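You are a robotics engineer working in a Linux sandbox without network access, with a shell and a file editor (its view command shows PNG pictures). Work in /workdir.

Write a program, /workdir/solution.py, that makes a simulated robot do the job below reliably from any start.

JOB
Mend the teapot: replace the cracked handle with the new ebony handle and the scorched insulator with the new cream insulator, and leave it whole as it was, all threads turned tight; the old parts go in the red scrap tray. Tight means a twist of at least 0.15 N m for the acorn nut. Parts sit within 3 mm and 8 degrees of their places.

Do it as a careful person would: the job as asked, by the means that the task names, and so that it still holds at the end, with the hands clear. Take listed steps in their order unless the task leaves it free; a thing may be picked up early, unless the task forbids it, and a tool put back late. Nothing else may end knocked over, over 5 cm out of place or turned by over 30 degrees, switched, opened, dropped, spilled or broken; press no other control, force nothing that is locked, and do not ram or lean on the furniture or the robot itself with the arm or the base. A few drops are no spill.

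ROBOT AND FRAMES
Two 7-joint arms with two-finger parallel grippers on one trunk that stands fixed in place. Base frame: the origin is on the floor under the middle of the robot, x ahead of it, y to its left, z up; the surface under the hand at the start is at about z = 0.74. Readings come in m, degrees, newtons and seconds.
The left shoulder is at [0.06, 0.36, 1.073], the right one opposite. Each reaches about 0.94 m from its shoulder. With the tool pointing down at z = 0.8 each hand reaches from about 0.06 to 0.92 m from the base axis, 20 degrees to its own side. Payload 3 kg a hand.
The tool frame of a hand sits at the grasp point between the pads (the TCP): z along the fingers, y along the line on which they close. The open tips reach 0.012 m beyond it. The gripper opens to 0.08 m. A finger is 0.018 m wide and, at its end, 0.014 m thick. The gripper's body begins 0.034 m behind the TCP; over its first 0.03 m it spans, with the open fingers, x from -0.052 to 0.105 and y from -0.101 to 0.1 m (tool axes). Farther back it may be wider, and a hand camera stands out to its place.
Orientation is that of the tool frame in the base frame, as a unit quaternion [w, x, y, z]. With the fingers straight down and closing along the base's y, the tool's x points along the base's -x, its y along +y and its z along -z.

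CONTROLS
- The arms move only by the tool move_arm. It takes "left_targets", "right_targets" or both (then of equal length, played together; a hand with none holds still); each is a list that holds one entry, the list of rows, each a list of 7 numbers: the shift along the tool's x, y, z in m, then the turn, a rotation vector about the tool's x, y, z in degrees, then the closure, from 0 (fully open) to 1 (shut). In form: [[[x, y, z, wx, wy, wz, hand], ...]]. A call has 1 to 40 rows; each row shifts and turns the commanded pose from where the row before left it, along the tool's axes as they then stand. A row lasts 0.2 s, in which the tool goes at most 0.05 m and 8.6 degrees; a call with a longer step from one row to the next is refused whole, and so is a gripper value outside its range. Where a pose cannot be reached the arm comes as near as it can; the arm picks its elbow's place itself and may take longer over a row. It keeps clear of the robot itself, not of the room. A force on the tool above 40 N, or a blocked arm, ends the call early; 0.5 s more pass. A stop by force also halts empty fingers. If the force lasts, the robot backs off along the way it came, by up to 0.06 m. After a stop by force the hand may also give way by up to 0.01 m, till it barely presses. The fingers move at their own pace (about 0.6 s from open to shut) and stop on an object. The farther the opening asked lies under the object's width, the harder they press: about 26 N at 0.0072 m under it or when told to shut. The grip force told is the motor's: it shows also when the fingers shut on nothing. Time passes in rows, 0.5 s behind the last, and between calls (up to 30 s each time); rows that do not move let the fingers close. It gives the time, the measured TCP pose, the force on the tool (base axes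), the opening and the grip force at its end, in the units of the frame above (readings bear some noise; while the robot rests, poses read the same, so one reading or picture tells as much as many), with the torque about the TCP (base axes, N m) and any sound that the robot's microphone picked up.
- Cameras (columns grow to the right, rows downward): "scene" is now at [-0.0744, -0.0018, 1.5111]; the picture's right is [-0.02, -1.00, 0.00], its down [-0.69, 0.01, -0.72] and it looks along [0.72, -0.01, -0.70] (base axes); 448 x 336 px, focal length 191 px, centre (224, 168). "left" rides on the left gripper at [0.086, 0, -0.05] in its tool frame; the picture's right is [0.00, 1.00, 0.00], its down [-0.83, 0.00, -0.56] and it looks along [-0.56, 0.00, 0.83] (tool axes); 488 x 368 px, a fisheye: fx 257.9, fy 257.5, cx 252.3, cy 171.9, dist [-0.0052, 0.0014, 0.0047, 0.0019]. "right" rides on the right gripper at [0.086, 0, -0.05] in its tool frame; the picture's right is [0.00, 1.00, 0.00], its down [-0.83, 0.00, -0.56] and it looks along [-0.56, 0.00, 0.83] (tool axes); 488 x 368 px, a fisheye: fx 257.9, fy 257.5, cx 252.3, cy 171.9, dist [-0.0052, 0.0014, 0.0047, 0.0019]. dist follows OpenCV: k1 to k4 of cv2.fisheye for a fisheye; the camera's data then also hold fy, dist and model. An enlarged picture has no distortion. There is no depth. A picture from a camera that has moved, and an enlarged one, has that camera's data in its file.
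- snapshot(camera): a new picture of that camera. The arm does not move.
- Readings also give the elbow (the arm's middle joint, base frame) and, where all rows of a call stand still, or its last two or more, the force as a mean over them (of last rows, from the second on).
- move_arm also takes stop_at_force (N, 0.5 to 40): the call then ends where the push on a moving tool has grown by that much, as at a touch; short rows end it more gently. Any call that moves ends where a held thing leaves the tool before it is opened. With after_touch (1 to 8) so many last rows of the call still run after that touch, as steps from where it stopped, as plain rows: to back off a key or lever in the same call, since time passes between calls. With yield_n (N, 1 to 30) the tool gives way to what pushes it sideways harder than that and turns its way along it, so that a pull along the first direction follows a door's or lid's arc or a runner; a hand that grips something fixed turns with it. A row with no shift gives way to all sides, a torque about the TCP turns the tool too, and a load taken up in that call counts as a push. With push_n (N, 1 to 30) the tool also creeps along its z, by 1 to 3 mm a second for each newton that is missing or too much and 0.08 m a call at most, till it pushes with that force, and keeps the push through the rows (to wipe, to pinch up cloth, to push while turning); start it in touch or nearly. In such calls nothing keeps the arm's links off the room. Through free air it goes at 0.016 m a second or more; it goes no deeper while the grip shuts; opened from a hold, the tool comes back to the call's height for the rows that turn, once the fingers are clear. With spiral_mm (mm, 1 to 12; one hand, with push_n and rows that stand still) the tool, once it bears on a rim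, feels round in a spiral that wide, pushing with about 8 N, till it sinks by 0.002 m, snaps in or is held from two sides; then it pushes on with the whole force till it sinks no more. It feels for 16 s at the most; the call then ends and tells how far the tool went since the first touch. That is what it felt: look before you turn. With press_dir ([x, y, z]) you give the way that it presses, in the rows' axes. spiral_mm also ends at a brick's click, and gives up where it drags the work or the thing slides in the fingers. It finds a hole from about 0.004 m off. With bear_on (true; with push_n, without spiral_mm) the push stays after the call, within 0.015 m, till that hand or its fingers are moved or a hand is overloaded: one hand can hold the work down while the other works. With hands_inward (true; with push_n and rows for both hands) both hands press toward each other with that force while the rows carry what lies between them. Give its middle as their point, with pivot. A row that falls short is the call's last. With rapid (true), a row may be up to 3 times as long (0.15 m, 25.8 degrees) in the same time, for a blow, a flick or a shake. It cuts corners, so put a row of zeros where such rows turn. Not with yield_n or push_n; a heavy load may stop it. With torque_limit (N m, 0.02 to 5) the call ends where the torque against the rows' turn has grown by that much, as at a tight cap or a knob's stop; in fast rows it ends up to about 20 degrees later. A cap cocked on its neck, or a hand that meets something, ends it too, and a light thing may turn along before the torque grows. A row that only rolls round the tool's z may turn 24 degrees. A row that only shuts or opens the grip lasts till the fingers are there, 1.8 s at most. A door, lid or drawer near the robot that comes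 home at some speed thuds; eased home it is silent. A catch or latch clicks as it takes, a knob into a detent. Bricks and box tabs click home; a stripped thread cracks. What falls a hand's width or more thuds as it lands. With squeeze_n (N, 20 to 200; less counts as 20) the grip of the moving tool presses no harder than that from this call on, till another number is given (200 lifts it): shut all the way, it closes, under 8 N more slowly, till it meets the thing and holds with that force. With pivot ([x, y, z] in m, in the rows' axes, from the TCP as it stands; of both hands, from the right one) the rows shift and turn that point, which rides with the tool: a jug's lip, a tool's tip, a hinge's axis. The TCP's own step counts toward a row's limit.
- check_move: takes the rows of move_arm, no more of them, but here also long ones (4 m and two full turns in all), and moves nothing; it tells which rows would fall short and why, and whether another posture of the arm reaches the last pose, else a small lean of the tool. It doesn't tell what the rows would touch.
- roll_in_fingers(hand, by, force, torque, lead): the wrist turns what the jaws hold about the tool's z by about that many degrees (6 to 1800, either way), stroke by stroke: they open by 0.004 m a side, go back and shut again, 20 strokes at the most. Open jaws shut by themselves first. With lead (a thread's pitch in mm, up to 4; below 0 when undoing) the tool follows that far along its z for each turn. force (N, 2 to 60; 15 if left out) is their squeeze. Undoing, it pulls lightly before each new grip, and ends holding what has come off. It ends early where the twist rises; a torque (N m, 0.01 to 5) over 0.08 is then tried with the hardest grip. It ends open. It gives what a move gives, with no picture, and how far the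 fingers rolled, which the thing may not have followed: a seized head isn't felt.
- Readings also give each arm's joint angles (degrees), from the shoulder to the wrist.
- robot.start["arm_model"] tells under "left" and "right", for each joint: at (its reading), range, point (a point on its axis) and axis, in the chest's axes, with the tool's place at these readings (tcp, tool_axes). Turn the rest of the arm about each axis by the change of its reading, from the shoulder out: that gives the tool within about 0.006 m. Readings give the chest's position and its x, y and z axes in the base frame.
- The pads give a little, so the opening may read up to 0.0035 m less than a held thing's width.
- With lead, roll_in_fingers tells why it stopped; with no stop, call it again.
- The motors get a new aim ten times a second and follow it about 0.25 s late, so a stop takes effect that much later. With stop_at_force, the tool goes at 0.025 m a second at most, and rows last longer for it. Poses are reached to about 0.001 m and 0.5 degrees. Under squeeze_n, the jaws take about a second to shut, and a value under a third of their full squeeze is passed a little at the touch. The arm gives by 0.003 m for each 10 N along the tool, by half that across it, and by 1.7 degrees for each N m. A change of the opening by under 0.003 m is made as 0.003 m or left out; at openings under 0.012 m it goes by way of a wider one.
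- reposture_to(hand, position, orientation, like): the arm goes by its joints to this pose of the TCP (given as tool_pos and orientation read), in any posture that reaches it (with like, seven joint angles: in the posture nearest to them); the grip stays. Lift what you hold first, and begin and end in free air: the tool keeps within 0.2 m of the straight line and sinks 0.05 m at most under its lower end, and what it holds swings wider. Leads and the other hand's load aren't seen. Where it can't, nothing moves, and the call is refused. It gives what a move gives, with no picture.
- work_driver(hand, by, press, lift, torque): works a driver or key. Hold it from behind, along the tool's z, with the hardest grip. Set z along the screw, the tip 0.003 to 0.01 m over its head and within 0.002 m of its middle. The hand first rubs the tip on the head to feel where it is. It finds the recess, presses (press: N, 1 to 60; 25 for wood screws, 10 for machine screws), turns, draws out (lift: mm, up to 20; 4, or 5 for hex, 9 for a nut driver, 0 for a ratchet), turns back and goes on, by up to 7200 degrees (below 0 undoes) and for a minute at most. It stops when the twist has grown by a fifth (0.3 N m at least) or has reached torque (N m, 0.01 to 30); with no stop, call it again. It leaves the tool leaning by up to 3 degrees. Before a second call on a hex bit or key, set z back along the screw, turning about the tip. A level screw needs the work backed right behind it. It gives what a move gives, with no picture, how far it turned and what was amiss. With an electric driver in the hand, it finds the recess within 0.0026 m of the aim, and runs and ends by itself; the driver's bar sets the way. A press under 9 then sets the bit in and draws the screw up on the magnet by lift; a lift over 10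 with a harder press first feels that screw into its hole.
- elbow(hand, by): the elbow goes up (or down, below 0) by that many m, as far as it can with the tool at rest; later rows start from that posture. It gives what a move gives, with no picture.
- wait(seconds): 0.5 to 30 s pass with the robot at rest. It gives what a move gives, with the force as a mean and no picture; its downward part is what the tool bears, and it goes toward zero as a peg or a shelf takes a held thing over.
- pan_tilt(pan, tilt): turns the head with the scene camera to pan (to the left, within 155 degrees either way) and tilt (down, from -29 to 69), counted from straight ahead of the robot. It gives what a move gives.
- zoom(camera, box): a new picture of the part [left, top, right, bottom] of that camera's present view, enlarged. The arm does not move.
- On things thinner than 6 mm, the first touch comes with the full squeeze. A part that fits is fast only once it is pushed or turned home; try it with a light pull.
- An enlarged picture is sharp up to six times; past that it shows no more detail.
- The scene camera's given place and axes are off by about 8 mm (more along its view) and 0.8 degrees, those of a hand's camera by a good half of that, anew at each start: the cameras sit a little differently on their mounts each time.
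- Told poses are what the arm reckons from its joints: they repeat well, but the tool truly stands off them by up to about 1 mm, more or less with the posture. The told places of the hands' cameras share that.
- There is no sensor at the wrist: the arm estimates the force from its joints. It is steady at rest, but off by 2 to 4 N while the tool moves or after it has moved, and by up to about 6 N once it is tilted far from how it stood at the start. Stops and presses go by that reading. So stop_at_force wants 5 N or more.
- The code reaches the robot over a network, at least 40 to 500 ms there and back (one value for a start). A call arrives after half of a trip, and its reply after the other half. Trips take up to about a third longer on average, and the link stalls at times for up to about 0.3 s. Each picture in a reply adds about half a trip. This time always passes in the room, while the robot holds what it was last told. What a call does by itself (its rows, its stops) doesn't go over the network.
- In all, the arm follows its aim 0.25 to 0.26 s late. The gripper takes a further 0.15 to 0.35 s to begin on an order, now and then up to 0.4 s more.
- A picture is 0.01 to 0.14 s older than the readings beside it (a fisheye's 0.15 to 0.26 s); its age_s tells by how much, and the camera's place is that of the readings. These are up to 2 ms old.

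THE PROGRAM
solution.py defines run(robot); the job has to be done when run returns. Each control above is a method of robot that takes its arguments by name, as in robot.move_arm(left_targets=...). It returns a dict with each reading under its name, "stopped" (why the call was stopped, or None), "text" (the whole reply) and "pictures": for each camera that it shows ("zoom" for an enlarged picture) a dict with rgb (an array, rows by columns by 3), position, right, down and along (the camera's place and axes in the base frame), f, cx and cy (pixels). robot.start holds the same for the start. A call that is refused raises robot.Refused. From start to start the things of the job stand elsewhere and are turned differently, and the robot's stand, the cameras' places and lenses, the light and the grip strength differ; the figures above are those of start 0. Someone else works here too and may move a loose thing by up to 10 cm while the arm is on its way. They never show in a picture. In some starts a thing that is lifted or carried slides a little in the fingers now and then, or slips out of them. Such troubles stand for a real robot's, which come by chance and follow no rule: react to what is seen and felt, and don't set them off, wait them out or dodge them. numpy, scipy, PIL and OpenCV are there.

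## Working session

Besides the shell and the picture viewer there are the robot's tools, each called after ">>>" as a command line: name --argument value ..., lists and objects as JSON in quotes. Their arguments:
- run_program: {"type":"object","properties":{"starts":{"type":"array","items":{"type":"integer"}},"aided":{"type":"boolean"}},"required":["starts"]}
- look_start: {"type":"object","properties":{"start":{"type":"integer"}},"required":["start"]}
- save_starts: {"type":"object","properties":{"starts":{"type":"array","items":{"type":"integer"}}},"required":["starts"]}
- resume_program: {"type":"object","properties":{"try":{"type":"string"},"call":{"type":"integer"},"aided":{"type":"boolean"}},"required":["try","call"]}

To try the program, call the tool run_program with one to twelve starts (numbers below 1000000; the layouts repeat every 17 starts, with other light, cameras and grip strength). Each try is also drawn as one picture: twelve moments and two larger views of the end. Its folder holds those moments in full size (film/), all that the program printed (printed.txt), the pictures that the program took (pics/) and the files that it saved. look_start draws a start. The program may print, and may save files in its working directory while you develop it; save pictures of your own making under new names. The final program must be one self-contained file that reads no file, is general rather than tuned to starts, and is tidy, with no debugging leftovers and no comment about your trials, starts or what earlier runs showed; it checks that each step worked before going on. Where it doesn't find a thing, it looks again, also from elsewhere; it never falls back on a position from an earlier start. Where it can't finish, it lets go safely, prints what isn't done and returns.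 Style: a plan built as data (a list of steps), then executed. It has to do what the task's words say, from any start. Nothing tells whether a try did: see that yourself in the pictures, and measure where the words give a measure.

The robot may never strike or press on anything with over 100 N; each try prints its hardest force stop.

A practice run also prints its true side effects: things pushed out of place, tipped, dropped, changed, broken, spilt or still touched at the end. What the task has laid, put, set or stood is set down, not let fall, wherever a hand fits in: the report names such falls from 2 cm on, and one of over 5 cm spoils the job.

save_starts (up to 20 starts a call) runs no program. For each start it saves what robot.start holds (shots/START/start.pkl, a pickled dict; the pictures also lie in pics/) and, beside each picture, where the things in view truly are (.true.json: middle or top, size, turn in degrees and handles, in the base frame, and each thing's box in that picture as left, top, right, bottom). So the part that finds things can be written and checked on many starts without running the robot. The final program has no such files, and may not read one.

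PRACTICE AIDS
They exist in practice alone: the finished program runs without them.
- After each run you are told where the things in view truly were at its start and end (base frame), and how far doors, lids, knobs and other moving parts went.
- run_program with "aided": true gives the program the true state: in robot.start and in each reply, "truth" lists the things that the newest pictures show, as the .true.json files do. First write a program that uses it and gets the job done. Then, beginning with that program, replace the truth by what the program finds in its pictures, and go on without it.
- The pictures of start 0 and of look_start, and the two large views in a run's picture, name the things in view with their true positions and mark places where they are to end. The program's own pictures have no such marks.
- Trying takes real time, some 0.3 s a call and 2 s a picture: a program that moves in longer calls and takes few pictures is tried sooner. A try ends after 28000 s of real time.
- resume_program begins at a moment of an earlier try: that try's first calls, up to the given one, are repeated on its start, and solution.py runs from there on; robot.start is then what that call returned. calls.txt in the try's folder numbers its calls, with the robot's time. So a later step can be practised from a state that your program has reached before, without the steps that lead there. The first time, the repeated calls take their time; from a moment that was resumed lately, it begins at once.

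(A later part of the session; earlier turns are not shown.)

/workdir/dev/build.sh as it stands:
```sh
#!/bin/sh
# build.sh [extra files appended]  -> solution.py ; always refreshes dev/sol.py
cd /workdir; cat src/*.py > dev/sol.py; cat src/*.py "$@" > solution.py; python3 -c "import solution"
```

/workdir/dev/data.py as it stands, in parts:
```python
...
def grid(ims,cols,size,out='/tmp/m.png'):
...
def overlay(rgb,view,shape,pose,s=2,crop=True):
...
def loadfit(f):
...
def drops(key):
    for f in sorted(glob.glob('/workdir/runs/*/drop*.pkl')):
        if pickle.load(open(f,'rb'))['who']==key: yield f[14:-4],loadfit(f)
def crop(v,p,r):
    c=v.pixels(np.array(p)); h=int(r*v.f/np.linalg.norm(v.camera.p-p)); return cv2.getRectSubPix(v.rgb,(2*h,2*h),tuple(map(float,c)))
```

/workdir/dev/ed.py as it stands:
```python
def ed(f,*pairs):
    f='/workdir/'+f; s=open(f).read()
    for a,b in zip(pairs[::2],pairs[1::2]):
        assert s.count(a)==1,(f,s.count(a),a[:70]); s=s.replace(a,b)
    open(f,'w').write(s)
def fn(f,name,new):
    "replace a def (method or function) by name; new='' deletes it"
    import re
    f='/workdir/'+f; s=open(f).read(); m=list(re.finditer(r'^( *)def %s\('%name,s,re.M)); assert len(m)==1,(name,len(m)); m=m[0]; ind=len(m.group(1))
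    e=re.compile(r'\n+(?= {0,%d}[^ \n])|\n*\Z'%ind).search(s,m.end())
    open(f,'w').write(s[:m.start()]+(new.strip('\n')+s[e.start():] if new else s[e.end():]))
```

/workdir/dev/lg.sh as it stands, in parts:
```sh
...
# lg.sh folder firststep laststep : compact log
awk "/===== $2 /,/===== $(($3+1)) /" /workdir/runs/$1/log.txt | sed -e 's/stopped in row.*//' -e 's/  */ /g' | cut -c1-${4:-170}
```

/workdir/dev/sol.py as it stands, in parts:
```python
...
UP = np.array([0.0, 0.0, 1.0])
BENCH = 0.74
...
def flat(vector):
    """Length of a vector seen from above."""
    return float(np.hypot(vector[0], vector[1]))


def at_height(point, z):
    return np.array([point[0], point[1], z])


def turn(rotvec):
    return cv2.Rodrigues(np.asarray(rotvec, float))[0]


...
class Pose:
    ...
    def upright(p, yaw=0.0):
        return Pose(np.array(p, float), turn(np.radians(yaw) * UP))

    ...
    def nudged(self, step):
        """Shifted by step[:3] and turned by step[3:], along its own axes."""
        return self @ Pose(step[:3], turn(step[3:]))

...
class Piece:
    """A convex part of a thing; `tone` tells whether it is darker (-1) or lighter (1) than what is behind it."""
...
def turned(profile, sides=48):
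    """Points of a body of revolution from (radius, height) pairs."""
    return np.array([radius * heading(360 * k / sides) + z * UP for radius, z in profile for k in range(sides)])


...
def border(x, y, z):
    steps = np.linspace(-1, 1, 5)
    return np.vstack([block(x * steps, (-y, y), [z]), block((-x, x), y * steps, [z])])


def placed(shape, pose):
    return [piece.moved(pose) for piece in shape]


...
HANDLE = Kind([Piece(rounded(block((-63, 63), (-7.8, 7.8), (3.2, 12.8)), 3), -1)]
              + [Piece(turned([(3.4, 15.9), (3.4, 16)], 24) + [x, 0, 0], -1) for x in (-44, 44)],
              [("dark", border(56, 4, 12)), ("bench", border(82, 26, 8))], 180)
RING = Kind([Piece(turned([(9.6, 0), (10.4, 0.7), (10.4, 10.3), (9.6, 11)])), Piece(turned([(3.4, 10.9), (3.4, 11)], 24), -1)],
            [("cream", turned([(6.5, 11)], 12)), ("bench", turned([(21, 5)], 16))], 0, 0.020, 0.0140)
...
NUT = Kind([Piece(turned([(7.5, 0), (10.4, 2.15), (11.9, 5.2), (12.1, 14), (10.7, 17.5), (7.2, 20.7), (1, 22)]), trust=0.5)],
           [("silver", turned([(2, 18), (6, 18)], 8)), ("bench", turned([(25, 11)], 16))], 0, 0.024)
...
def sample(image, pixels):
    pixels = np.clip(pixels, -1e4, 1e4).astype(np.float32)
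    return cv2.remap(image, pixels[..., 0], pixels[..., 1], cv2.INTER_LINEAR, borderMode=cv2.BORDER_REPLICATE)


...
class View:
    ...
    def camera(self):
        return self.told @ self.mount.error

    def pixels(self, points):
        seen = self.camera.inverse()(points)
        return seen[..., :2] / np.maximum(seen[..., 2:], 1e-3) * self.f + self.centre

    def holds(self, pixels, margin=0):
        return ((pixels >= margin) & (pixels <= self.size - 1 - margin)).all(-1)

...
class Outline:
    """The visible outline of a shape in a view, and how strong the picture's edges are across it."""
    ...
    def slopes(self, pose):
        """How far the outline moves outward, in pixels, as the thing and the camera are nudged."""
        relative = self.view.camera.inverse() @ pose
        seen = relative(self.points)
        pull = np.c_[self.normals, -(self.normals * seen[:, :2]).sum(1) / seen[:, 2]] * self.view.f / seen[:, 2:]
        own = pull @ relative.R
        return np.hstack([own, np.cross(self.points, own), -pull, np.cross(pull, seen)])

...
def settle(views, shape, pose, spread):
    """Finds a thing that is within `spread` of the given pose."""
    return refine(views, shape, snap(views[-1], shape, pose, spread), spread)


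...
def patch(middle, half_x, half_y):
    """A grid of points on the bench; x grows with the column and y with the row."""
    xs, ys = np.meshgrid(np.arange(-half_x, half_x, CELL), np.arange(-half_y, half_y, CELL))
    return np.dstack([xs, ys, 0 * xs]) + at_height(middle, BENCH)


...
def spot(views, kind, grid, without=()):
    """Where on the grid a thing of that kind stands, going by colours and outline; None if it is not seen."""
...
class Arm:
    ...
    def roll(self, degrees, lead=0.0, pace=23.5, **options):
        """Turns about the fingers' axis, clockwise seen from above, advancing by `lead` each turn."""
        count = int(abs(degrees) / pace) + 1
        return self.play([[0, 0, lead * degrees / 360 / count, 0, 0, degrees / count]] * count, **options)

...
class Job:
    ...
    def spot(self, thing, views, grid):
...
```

View /tmp/m.png

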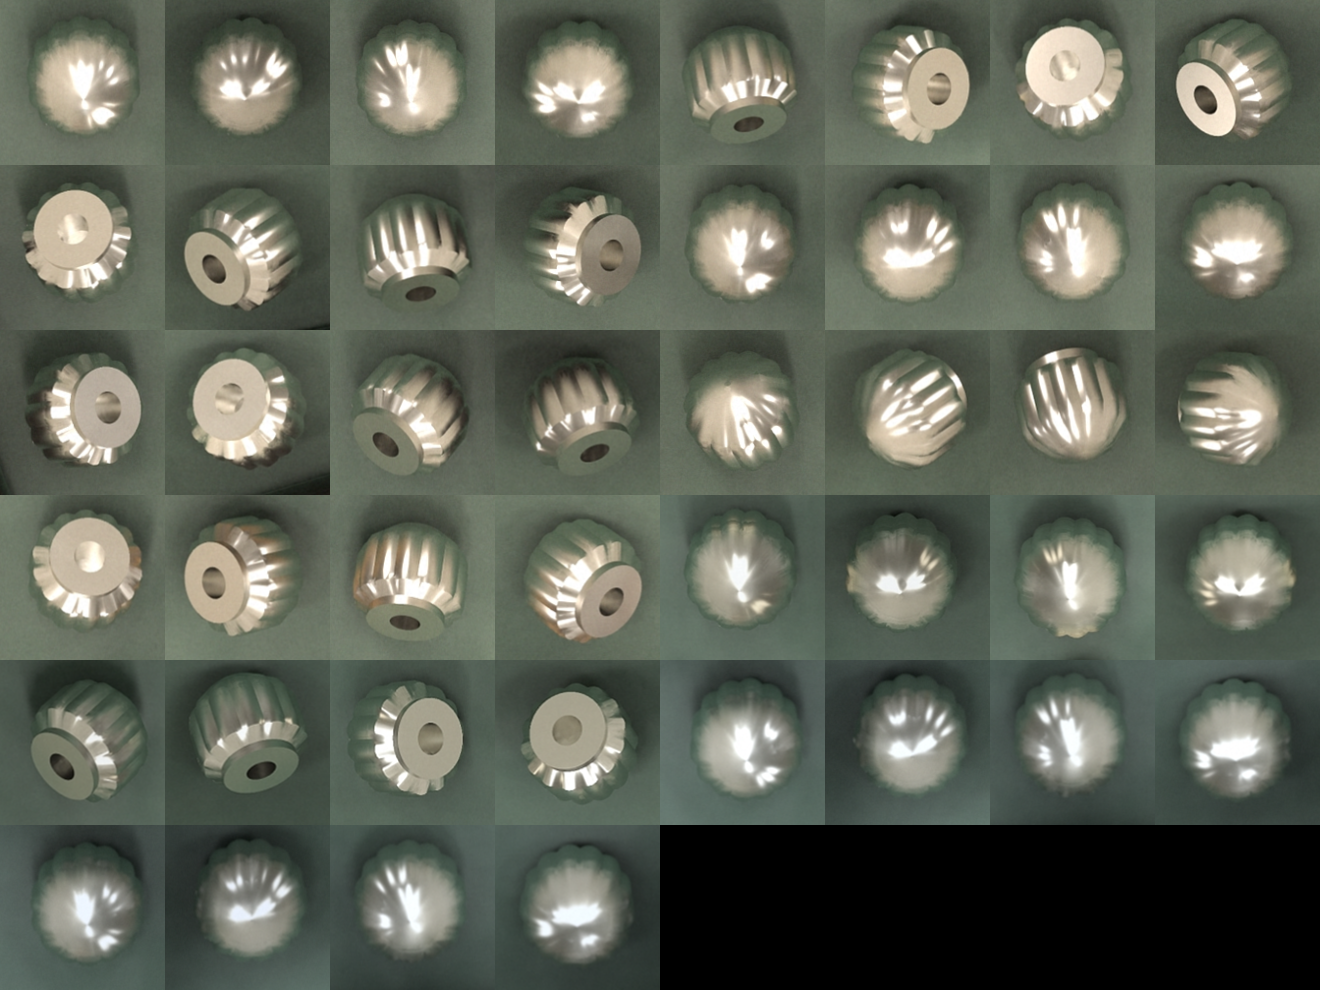

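```bash
cd /workdir/dev; cat > t1.py <<'EOF'
from data import *; import sol,sys
from sol import *
def resting(K,mid,point,yaw,tilt):
    R=turn(np.radians(yaw)*UP)@turn([np.radians(tilt),0,0]); return Pose(point-at_height(R@(mid*UP),(K.shape[0].points@R.T)[:,2].min()),R)
BALL=np.random.default_rng(0).normal(size=(6000,3)); BALL/=np.linalg.norm(BALL,axis=1)[:,None]
def unit(v,e=1e-9): return v/np.hypot(np.linalg.norm(v,axis=-1,keepdims=True),e)
def fluting(view,pose):
    centre,axis=pose(.01*UP),pose.R[:,2]
    n=BALL[BALL@unit(view.camera.p-centre)>.45]; pts=centre+.012*n; px=view.pixels(pts)
    if not hasattr(view,'g'): view.g=np.dstack(np.gradient(view.light)[::-1]).astype(np.float32)
    s=unit(sample(view.g,px[None])[0],.03); ar=np.cross(axis,n)
    a,b=((s*unit(view.pixels(pts+1e-4*w)-px)).sum(1)**2 for w in (ar,np.cross(n,ar)))
    return np.mean(np.sign(n@axis+.75)*(a-b))
ims=[]
for f,d in drops('acorn'):
    V=d['views'][1:]; c=np.array(d['t']['centre']); sp=spot(d['views'][:1],NUT,patch(c,.2,.2))
    P,q=settle(V,NUT.shape,Pose.upright(at_height(c+[.004,-.003,0],BENCH)),[.008,.008,0,0,0,0])
    res={t:max((np.mean([fluting(v,resting(NUT,.01,P.p,y,t)) for v in V]),y) for y in range(0,360 if t else 1,10)) for t in (0,48,90,139)}
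    t=max(res,key=res.get); print(f,d['t']['tilt'],t,'spot',sp and int(flat(sp.p-c)*1e3),((P.p-c)[:2]*1e3).round(1),'%.2f'%q,{k:'%.2f/%d'%v for k,v in res.items()})
    Q=resting(NUT,.01,P.p,res[t][1],t)
    for v in V[:2]:
        for z,col in ((0,(255,0,0)),(.022,(0,0,255))): cv2.circle(v.rgb,tuple(v.pixels(Q(z*UP)).round().astype(int)),3,col,-1)
        if t: ims.append(crop(v,c,.019))
grid(ims,6,200)
for key,K,mid in (('cream',RING,.0055),('ebony',HANDLE,.008)):
  for f,d in drops(key):
    V=d['views'][1:]; c=np.array(d['t']['centre']); sp=spot(d['views'][:1],K,patch(c,.2,.2)); p=at_height(c+[.004,-.003,0],BENCH)
    res={t:max((settle(V,placed(K.shape,resting(K,mid,np.zeros(3),0,t)),Pose.upright(p,y),[.008,.008,0,0,0,.2*(t>0 or key=='ebony')])[1],y) for y in ([d['t']['yaw']+3] if key=='ebony' else range(0,180 if t else 1,20))) for t in (0,90)}
    print(f,d['t']['tilt'],max(res,key=res.get),'spot',(sp and int(flat(sp.p-c)*1e3)) if d['views'][0].holds(d['views'][0].pixels(c),30) else '-',{k:'%.2f/%d'%v for k,v in res.items()})
EOF
python3 t1.py
```

```text
020_start10/drop01 0 90 spot 2 [-0.2 -0.1] 0.25 {0: '-0.11/0', 48: '0.05/40', 90: '0.10/210', 139: '0.01/240'}
020_start10/drop02 139 139 spot None [0.4 1.3] 0.32 {0: '0.02/0', 48: '0.06/170', 90: '0.07/350', 139: '0.10/10'}
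020_start10/drop03 139 139 spot 3 [ 0.  -1.8] 0.33 {0: '0.04/0', 48: '0.09/10', 90: '0.10/190', 139: '0.12/200'}
020_start10/drop04 0 90 spot 2 [0.8 0.2] 0.23 {0: '-0.10/0', 48: '0.05/20', 90: '0.10/200', 139: '0.02/220'}
020_start10/drop05 139 48 spot 81 [10.  -0.8] 0.14 {0: '-0.00/0', 48: '0.05/160', 90: '0.05/170', 139: '0.03/200'}
020_start10/drop06 48 90 spot 4 [1.9 1.2] 0.26 {0: '-0.12/0', 48: '0.23/10', 90: '0.24/190', 139: '0.15/200'}
020_start10/drop07 139 139 spot 4 [-0.9 -1.8] 0.37 {0: '0.04/0', 48: '0.07/350', 90: '0.08/180', 139: '0.09/160'}
020_start7/drop01 0 90 spot 3 [ 0.5 -0.8] 0.23 {0: '-0.08/0', 48: '0.04/160', 90: '0.09/0', 139: '0.01/0'}
020_start7/drop02 139 139 spot 6 [-1.2 -0.6] 0.31 {0: '0.00/0', 48: '0.04/60', 90: '0.05/280', 139: '0.06/280'}
020_start8/drop01 0 90 spot 5 [0.6 0.6] 0.19 {0: '-0.16/0', 48: '0.07/30', 90: '0.09/210', 139: '-0.00/210'}
020_start8/drop02 0 90 spot 5 [ 0.5 -0.1] 0.21 {0: '-0.17/0', 48: '0.08/30', 90: '0.09/210', 139: '0.02/230'}
020_start0/drop01 0 0 spot 0 {0: '0.92/0', 90: '0.25/100'}
020_start0/drop02 0 0 spot 1 {0: '0.87/0', 90: '0.25/140'}
020_start0/drop03 0 0 spot 0 {0: '0.87/0', 90: '0.23/100'}
020_start0/drop04 90 90 spot - {0: '0.09/0', 90: '0.84/80'}
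020_start0/drop05 90 90 spot None {0: '0.11/0', 90: '0.92/60'}
020_start10/drop08 180 0 spot 0 {0: '0.90/0', 90: '0.27/80'}
020_start10/drop09 90 90 spot - {0: '0.13/0', 90: '0.87/120'}
020_start10/drop10 90 90 spot - {0: '0.18/0', 90: '0.91/120'}
020_start10/drop11 90 90 spot - {0: '0.13/0', 90: '0.84/100'}
020_start10/drop12 90 90 spot - {0: '0.14/0', 90: '0.77/120'}
020_start7/drop03 0 0 spot - {0: '0.44/0', 90: '0.23/80'}
020_start7/drop04 0 0 spot 2 {0: '0.42/0', 90: '0.24/60'}
020_start7/drop05 0 0 spot 3 {0: '0.44/0', 90: '0.22/60'}
020_start7/drop06 90 90 spot 1 {0: '0.10/0', 90: '0.41/60'}
020_start7/drop07 90 90 spot 2 {0: '0.15/0', 90: '0.32/120'}
020_start8/drop03 0 0 spot 0 {0: '0.72/0', 90: '0.27/100'}
020_start8/drop04 90 90 spot None {0: '0.11/0', 90: '0.55/120'}
020_start8/drop05 90 90 spot None {0: '0.13/0', 90: '0.48/40'}
020_start8/drop06 0 0 spot 1 {0: '0.53/0', 90: '0.23/80'}
020_start8/drop07 0 0 spot 0 {0: '0.54/0', 90: '0.24/60'}
020_start0/drop06 0 0 spot 0 {0: '0.87/57', 90: '0.28/57'}
020_start0/drop07 0 0 spot 0 {0: '0.98/8', 90: '0.35/8'}
020_start0/drop08 0 0 spot 0 {0: '0.98/-6', 90: '0.39/-6'}
020_start10/drop13 0 0 spot 0 {0: '0.92/92', 90: '0.47/92'}
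020_start10/drop14 90 90 spot None {0: '0.32/172', 90: '0.96/172'}
020_start10/drop15 0 0 spot 0 {0: '0.85/123', 90: '0.42/123'}
020_start7/drop08 0 0 spot 3 {0: '0.73/10', 90: '0.44/10'}
020_start8/drop08 0 0 spot 0 {0: '0.86/-141', 90: '0.40/-141'}
020_start8/drop09 90 90 spot None {0: '0.27/167', 90: '0.66/167'}
020_start8/drop10 90 90 spot None {0: '0.26/-142', 90: '0.69/-142'}
```

View /tmp/m.png

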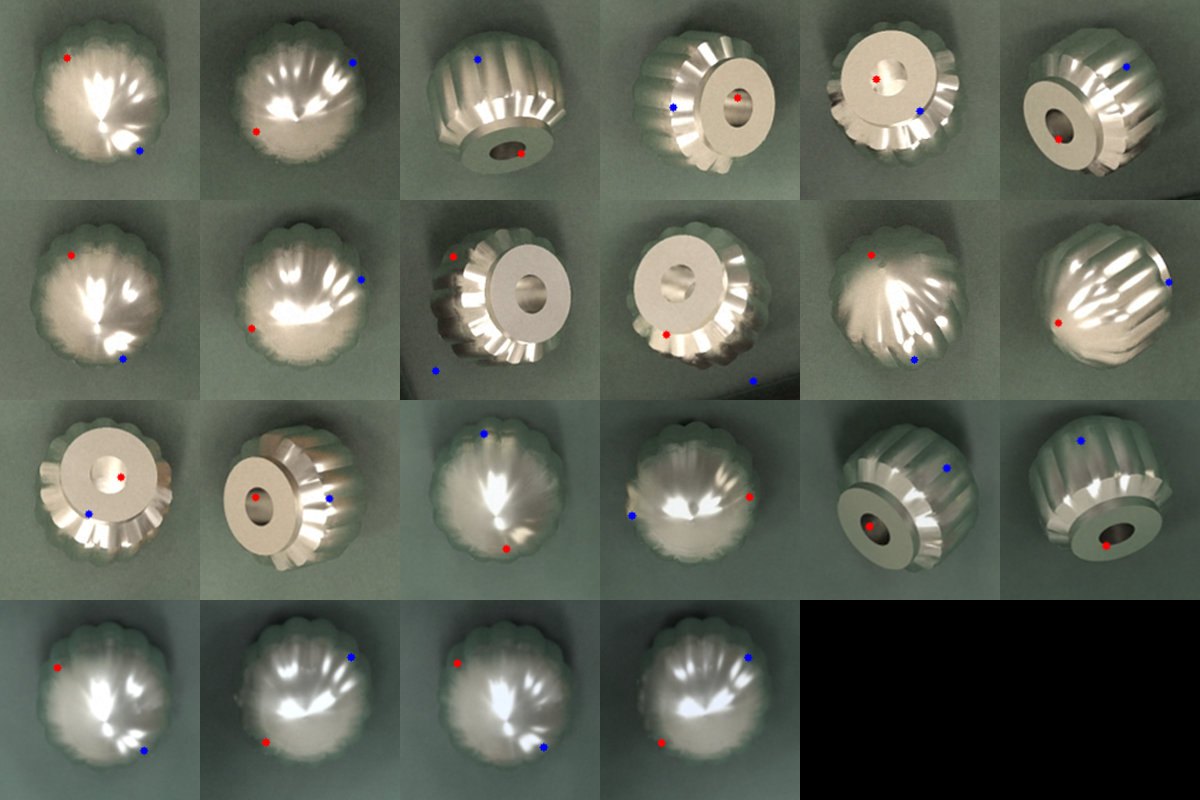

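```bash
cd /workdir/dev; cat > t3.py <<'EOF'
from data import *; import sol,sys
from sol import *
from collections import defaultdict
for run in sorted(glob.glob('/workdir/runs/019_*'))+sorted(glob.glob('/workdir/runs/017_*')):
  S=defaultdict(list)
  for f in sorted(glob.glob(run+'/spot*.pkl')):
    d=loadfit(f)
    if len(d['views'])>1: continue
    v=d['views'][0]
    for t in v.truth:
        if 'centre' not in t: continue
        n=t['name'][:5]; P=Pose.upright(t['centre'],t['yaw'])
        pts={'crack':border(30,4,8),'ebony':border(30,4,8),'scorc':turned([(6.5,5.5)],12),'red s':border(82,46,0)}.get(n)
        if pts is None or t['centre'][2]>.8: continue
        px=v.pixels(P(pts/1000))
        if v.holds(px).all(): S[n].append([np.median(sample(im,px[None])) for im in (v.light,v.red)])
  print(run[-11:],*['%s %5.2f %.2f |'%(k,*np.median(S[k],0)) for k in sorted(S)])
EOF
python3 t3.py
```

```text
/019_start1 crack -0.10 0.29 | ebony -0.05 0.18 | red s  0.04 0.73 | scorc  0.09 0.48 |
019_start10 crack -0.15 0.31 | ebony -0.53 0.20 | red s  0.01 0.79 | scorc  0.18 0.48 |
019_start12 ebony -0.44 0.20 | red s  0.00 0.72 |
019_start15 ebony -0.53 0.22 |
019_start16 crack -0.03 0.30 | ebony -0.55 0.21 | red s -0.03 0.82 | scorc  0.06 0.51 |
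/019_start2 crack -0.18 0.30 | ebony -0.33 0.17 | red s -0.01 0.71 |
/019_start3 crack -0.19 0.30 | ebony -0.21 0.19 | red s -0.07 0.75 |
/019_start4 crack -0.21 0.31 | red s  0.00 0.78 |
/019_start5 crack -0.09 0.30 | red s -0.04 0.76 |
/019_start6 crack -0.13 0.30 | ebony -0.31 0.19 | red s -0.02 0.72 |
/019_start8 crack -0.07 0.30 | ebony -0.42 0.21 | red s -0.07 0.73 | scorc  0.14 0.50 |
/019_start9 crack -0.15 0.31 | ebony -0.25 0.18 | red s -0.04 0.77 |
/017_start0 crack -0.07 0.31 | ebony -0.54 0.20 | red s  0.01 0.83 | scorc  0.15 0.49 |
017_start13 crack -0.14 0.30 | ebony -0.21 0.19 | red s -0.00 0.80 | scorc  0.10 0.49 |
/017_start7 crack -0.19 0.30 | ebony -0.06 0.18 | red s -0.03 0.70 |
```

```bash
cd /workdir; cat > /tmp/e.py <<'EOF'
from ed import *
fn('src/20_vision.py','snap','''
def snap(views, shape, pose, spread):
    """The pose, among many within `spread` of the given one, whose outline lies on the most edges."""
    spread = np.array(spread, float)
    draws = np.random.default_rng(0).uniform(-1, 1, (1500, 6)) * (np.arange(1500) > 0)[:, None]
    for _ in range(3):
        scores = 0
        for view in views:
            reach = np.abs(Outline(view, shape, pose, 1).slopes(pose)[:, :6] * spread).sum(1)
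            outline = Outline(view, shape, pose, min(reach.max(), 80) + 3)
            width, ridges = max(1.0, reach.mean() / 10), outline.ridges()
            spans = np.arange(-int(2 * width), int(2 * width) + 1)
            near = np.max([np.roll(ridges, k, 1) * np.exp(-0.5 * (k / width) ** 2) for k in spans], axis=0)
            shifts = np.rint(outline.slopes(pose)[:, :6] @ (draws * spread).T).astype(int) + outline.reach
            scores = scores + np.take_along_axis(near, np.clip(shifts, 0, 2 * outline.reach), 1).sum(0)
        pose, spread = pose.nudged(draws[scores.argmax()] * spread), spread / 3
        if width == 1.0:
            break
    return pose
''')
ed('src/20_vision.py','snap(views[-1], shape','snap(views, shape')
EOF
PYTHONPATH=dev python3 /tmp/e.py; dev/build.sh; cd dev; cat > t1.py <<'EOF'
from data import *; import sol,sys
from sol import *
def resting(K,mid,point,yaw,tilt):
    R=turn(np.radians(yaw)*UP)@turn([np.radians(tilt),0,0]); return Pose(point-at_height(R@(mid*UP),(K.shape[0].points@R.T)[:,2].min()),R)
BALL=np.random.default_rng(0).normal(size=(9000,3)); BALL/=np.linalg.norm(BALL,axis=1)[:,None]
def unit(v,e=1e-9): return v/np.hypot(np.linalg.norm(v,axis=-1,keepdims=True),e)
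def fluting(view,pose,sig,nz,eps):
    centre,axis=pose(.01*UP),pose.R[:,2]; sight=view.camera.p-centre
    n=BALL[BALL@unit(unit(sight)+UP)>nz]; pts=centre+.012*n; px=view.pixels(pts)
    if not hasattr(view,'g%s'%sig):
        L=view.shades[...,0]; setattr(view,'g%s'%sig,np.dstack(np.gradient(L-cv2.GaussianBlur(L,(0,0),sig*view.f/np.linalg.norm(sight)))[::-1]).astype(np.float32))
    s=unit(sample(getattr(view,'g%s'%sig),px[None])[0],eps); ar=np.cross(axis,n)
    a,b=((s*unit(view.pixels(pts+1e-4*w)-px)).sum(1)**2 for w in (ar,np.cross(n,ar)))
    return np.mean(a-b)/np.mean(a+b)
FOOT=[Piece(turned([(7.5,0),(7.5,.1)])),Piece(turned([(2.7,-.1),(2.7,0)],24))]
D=list(drops('acorn'))
V=[loadfit('/workdir/runs/019_start12/spot%03d.pkl'%n)['views'][0] for n in (34,37,35)]; D.append(('s12',dict(views=[0]+[v for v in V if v.holds(v.pixels(np.array([.525,-.126,.754])),20)],t=dict(centre=[.525,-.126,.754],tilt=48))))
for f,d in D:
    V=d['views'][1:]; c=np.array(d['t']['centre'])
    P,q=settle(V,NUT.shape,Pose.upright(at_height(c+[.004,-.003,0],BENCH)),[.007,.007,0,0,0,0])
    fits=[settle(V,placed(FOOT,resting(NUT,.01,np.zeros(3),0,139)),Pose.upright(P.p,y),[.002,.002,.001,0,0,.26]) for y in range(0,360,30)]; Q,s=max(fits,key=lambda x:x[1])
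    print(f[4:],d['t']['tilt'],((P.p-c)[:2]*1e3).round(1),'%.2f'%q,'foot %.2f %d'%(s,Q.yaw),end=' ')
    for prm in ((.001,.6,.02),(.001,.78,.02),(.0006,.7,.01),(.002,.8,.03)):
        print('|',*['%.2f/%d'%max((np.mean([fluting(v,resting(NUT,.01,P.p,y,t),*prm) for v in V]),y) for y in range(0,360 if t else 1,10)) for t in (0,48)],end=' ')
    print()
EOF
python3 t1.py
```

```text
start10/drop01 0 [-0.5  0.1] 0.26 foot 0.36 83 | 0.28/0 0.13/20 | 0.34/0 0.14/20 | 0.28/0 0.11/20 | 0.28/0 0.19/20 
start10/drop02 139 [0.6 1.2] 0.31 foot 0.39 15 | 0.14/0 0.05/150 | 0.27/0 0.09/330 | 0.18/0 0.04/330 | 0.26/0 0.08/330 
start10/drop03 139 [ 0.1 -1.8] 0.32 foot 0.34 -8 | 0.13/0 0.06/30 | 0.23/0 0.05/190 | 0.19/0 0.05/60 | 0.25/0 0.06/190 
start10/drop04 0 [0.6 0.2] 0.22 foot 0.35 75 | 0.23/0 0.13/20 | 0.27/0 0.14/10 | 0.26/0 0.09/20 | 0.15/0 0.18/10 
start10/drop05 139 [-0.8 -0.8] 0.36 foot 0.42 -68 | 0.04/0 0.06/0 | 0.11/0 0.05/230 | 0.08/0 0.05/240 | 0.10/0 0.07/230 
start10/drop06 48 [-0.2  0.3] 0.26 foot 0.41 -27 | -0.06/0 0.59/10 | -0.05/0 0.62/10 | -0.04/0 0.56/10 | -0.04/0 0.64/10 
start10/drop07 139 [-0.8 -1.7] 0.38 foot 0.37 62 | 0.15/0 0.07/300 | 0.25/0 0.06/190 | 0.20/0 0.06/300 | 0.29/0 0.07/350 
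start7/drop01 0 [-0.2 -0.6] 0.24 foot 0.31 -76 | 0.26/0 0.10/10 | 0.28/0 0.15/10 | 0.28/0 0.12/10 | 0.18/0 0.20/10 
start7/drop02 139 [-1.6  0.5] 0.39 foot 0.36 -84 | 0.10/0 0.06/30 | 0.17/0 0.10/220 | 0.14/0 0.07/40 | 0.20/0 0.11/30 
start8/drop01 0 [-2.4 -0.7] 0.23 foot 0.31 64 | 0.12/0 0.15/30 | 0.12/0 0.10/20 | 0.16/0 0.10/20 | 0.04/0 0.19/10 
start8/drop02 0 [-2.3 -3. ] 0.20 foot 0.31 61 | 0.07/0 0.11/20 | 0.09/0 0.09/20 | 0.09/0 0.08/20 | 0.03/0 0.18/10 
 48 [ 8.1 -0.9] 0.44 foot 0.61 88 | 0.26/0 0.12/160 | 0.24/0 0.25/350 | 0.25/0 0.16/0 | 0.16/0 0.38/350 
```

```bash
cd /workdir/dev; sed -n '1,4p' t1.py > t3.py; cat >> t3.py <<'EOF'
ims=[]
for f,d in drops('acorn'):
    V=d['views'][1:]; c=np.array(d['t']['centre'])
    P,q=settle(V,NUT.shape,Pose.upright(at_height(c+[.004,-.003,0],BENCH)),[.007,.007,0,0,0,0]); print(f[4:],d['t']['tilt'],end=' ')
    for r,h in ((8.3,2.8),(9,3.1),(8.7,3)):
        FOOT=placed([Piece(turned([(r,0),(r,.1)])),Piece(turned([(h,-.1),(h,0)],24))],resting(NUT,.01,np.zeros(3),0,139))
        Q,s=max([settle(V,FOOT,Pose.upright(P.p,y),[.002,.002,.001,0,0,.26]) for y in range(0,360,30)],key=lambda x:x[1]); print('| %.2f %d'%(s,Q.yaw),((Q.p-at_height(c,BENCH))*1e3).round(1),end=' ')
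    print()
    if d['t']['tilt']==139: ims+=[overlay(v.rgb,v,FOOT+placed(NUT.shape,resting(NUT,.01,np.zeros(3),0,139)),Q,3) for v in V[:2]]
grid(ims,5,250)
EOF
python3 t3.py
```

```text
start10/drop01 0 | 0.34 63 [2.1 0.5 1.2] | 0.31 -145 [-2.1  2.2 -0.8] | 0.31 137 [ 1.6  1.7 -0.5] 
start10/drop02 139 | 0.57 -9 [ 0.2  0.4 -1.7] | 0.61 -11 [ 0.5  0.1 -1.3] | 0.81 -6 [ 0.6  0.3 -1.2] 
start10/drop03 139 | 0.51 -174 [-0.  -1.2 -1.2] | 0.53 174 [ 0.7 -0.7 -0.8] | 0.68 -179 [ 0.2 -0.9 -0.9] 
start10/drop04 0 | 0.30 53 [2.5 0.6 0.2] | 0.27 45 [ 1.4 -0.7  1.3] | 0.27 95 [ 2.6 -0.3 -0.4] 
start10/drop05 139 | 0.51 116 [-0.7 -0.2 -1.5] | 0.53 106 [ 0.  -1.1 -0.8] | 0.58 115 [-0.5 -0.2 -1. ] 
start10/drop06 48 | 0.38 70 [1.2 0.6 0.9] | 0.36 -13 [-0.4 -0.8 -0.7] | 0.37 48 [ 2.6  0.3 -0.9] 
start10/drop07 139 | 0.48 172 [-0.4 -1.1 -1.5] | 0.58 179 [-0.9 -0.8 -1.3] | 0.71 174 [-0.5 -1.  -1.3] 
start7/drop01 0 | 0.29 -89 [-2.8 -1.  -1. ] | 0.25 -111 [-2.5 -0.  -0.9] | 0.27 -107 [-2.9 -0.2 -0.4] 
start7/drop02 139 | 0.42 -101 [-1.3  2.7 -0.9] | 0.60 -78 [-1.9  0.7 -3.1] | 0.67 -74 [-1.7  0.5 -2.9] 
start8/drop01 0 | 0.27 -54 [-2.3 -1.  -0.9] | 0.31 -64 [-3.2 -0.6 -1.5] | 0.29 -103 [-3.1  1.6 -1.1] 
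start8/drop02 0 | 0.26 -51 [-2.3 -1.3 -1. ] | 0.28 -62 [-3.4 -1.  -1. ] | 0.28 -53 [-2.5 -1.4 -0.8] 
```

View /tmp/m.png

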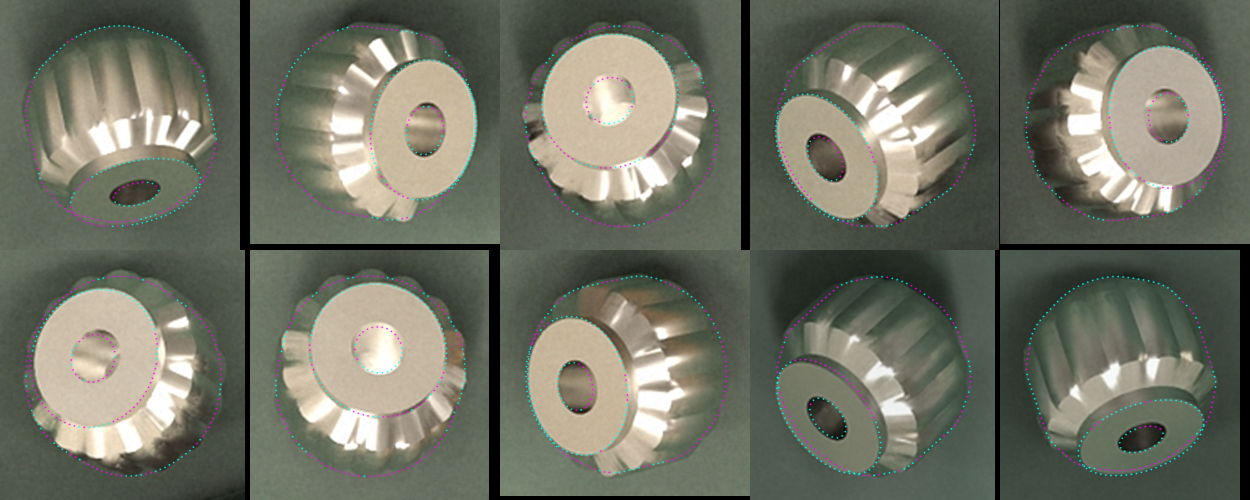

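```bash
cd /workdir
for s in 0 7; do grep -B5 "left the tool" runs/020_start$s/log.txt | sed -e 's/  */ /g' | cut -c1-125; done
```

```text
114 238 L travel/go [600.4 359.8 990.7] y0 o48.0 F [0.9 0.5 0.5] Tz -0.12
115 243 L travel/go [600.1 359.7 783. ] y0 o48.0 F [0.8 1.2 0.9] Tz 0.09
116 245 L experiment/go [600.1 359.8 755. ] y0 o48.0 F [2.2 0.2 0.2] Tz 0.06
117 247 L <module>/experiment [600.2 359.7 755.2] y-0 o24.3 F [2.1 0.6 0.6] Tz 0.05
118 249 L travel/go [602. 361.8 989.6] y-14 o24.3 F [ 1.2 0.3 -0.6] Tz -0.19
119 250 L travel/go [601.7 360.5 942.2] y-13 o0.0 F [ 0.6 0.3 -0.5] Tz 0.06 STOP stopped in row 5 (left hand): the held thing
154 345 DROP acorn h0.16 moved 0.206 [0.685, 0.366, 0.751] -139.0 139
155 352 L travel/go [685. 365.7 990.3] y1 o47.4 F [ 0.3 -0.1 -1.3] Tz -0.1
156 356 L travel/go [684.8 365.6 785.2] y0 o47.4 F [-0.2 -0.1 -1.2] Tz 0.1
157 359 L experiment/go [684.8 365.3 754. ] y0 o47.4 F [-1.2 1.3 1. ] Tz 0.13
158 361 L <module>/experiment [684.7 365.5 754.1] y1 o23.5 F [-1.1 0.8 0.9] Tz 0.09
159 365 L travel/go [502.7 379.4 990.1] y-80 o0.0 F [0.4 0. 0.2] Tz -0.1 STOP stopped in row 17 (left hand): the held thing l
--
291 661 DROP ebony h0.08 moved 0.022 [0.532, 0.381, 0.748] 7.0 0
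292 668 L travel/go [531.4 380.8 989.8] y7 o47.3 F [0. 1.1 0.2] Tz -0.02
293 672 L travel/go [531.7 381.1 785. ] y7 o47.3 F [-0.2 0.7 0.9] Tz 0.03
294 675 L experiment/go [531.7 380.8 753.4] y7 o47.3 F [-1.5 1.1 0. ] Tz 0.15
295 676 L <module>/experiment [531.6 380.8 753.5] y7 o21.4 F [-1.5 1.2 -0.2] Tz 0.15
296 678 L travel/go [531.8 380.1 875. ] y7 o0.0 F [ 0. -1.1 -0.5] Tz -0.11 STOP stopped in row 4 (left hand): the held thing 
```

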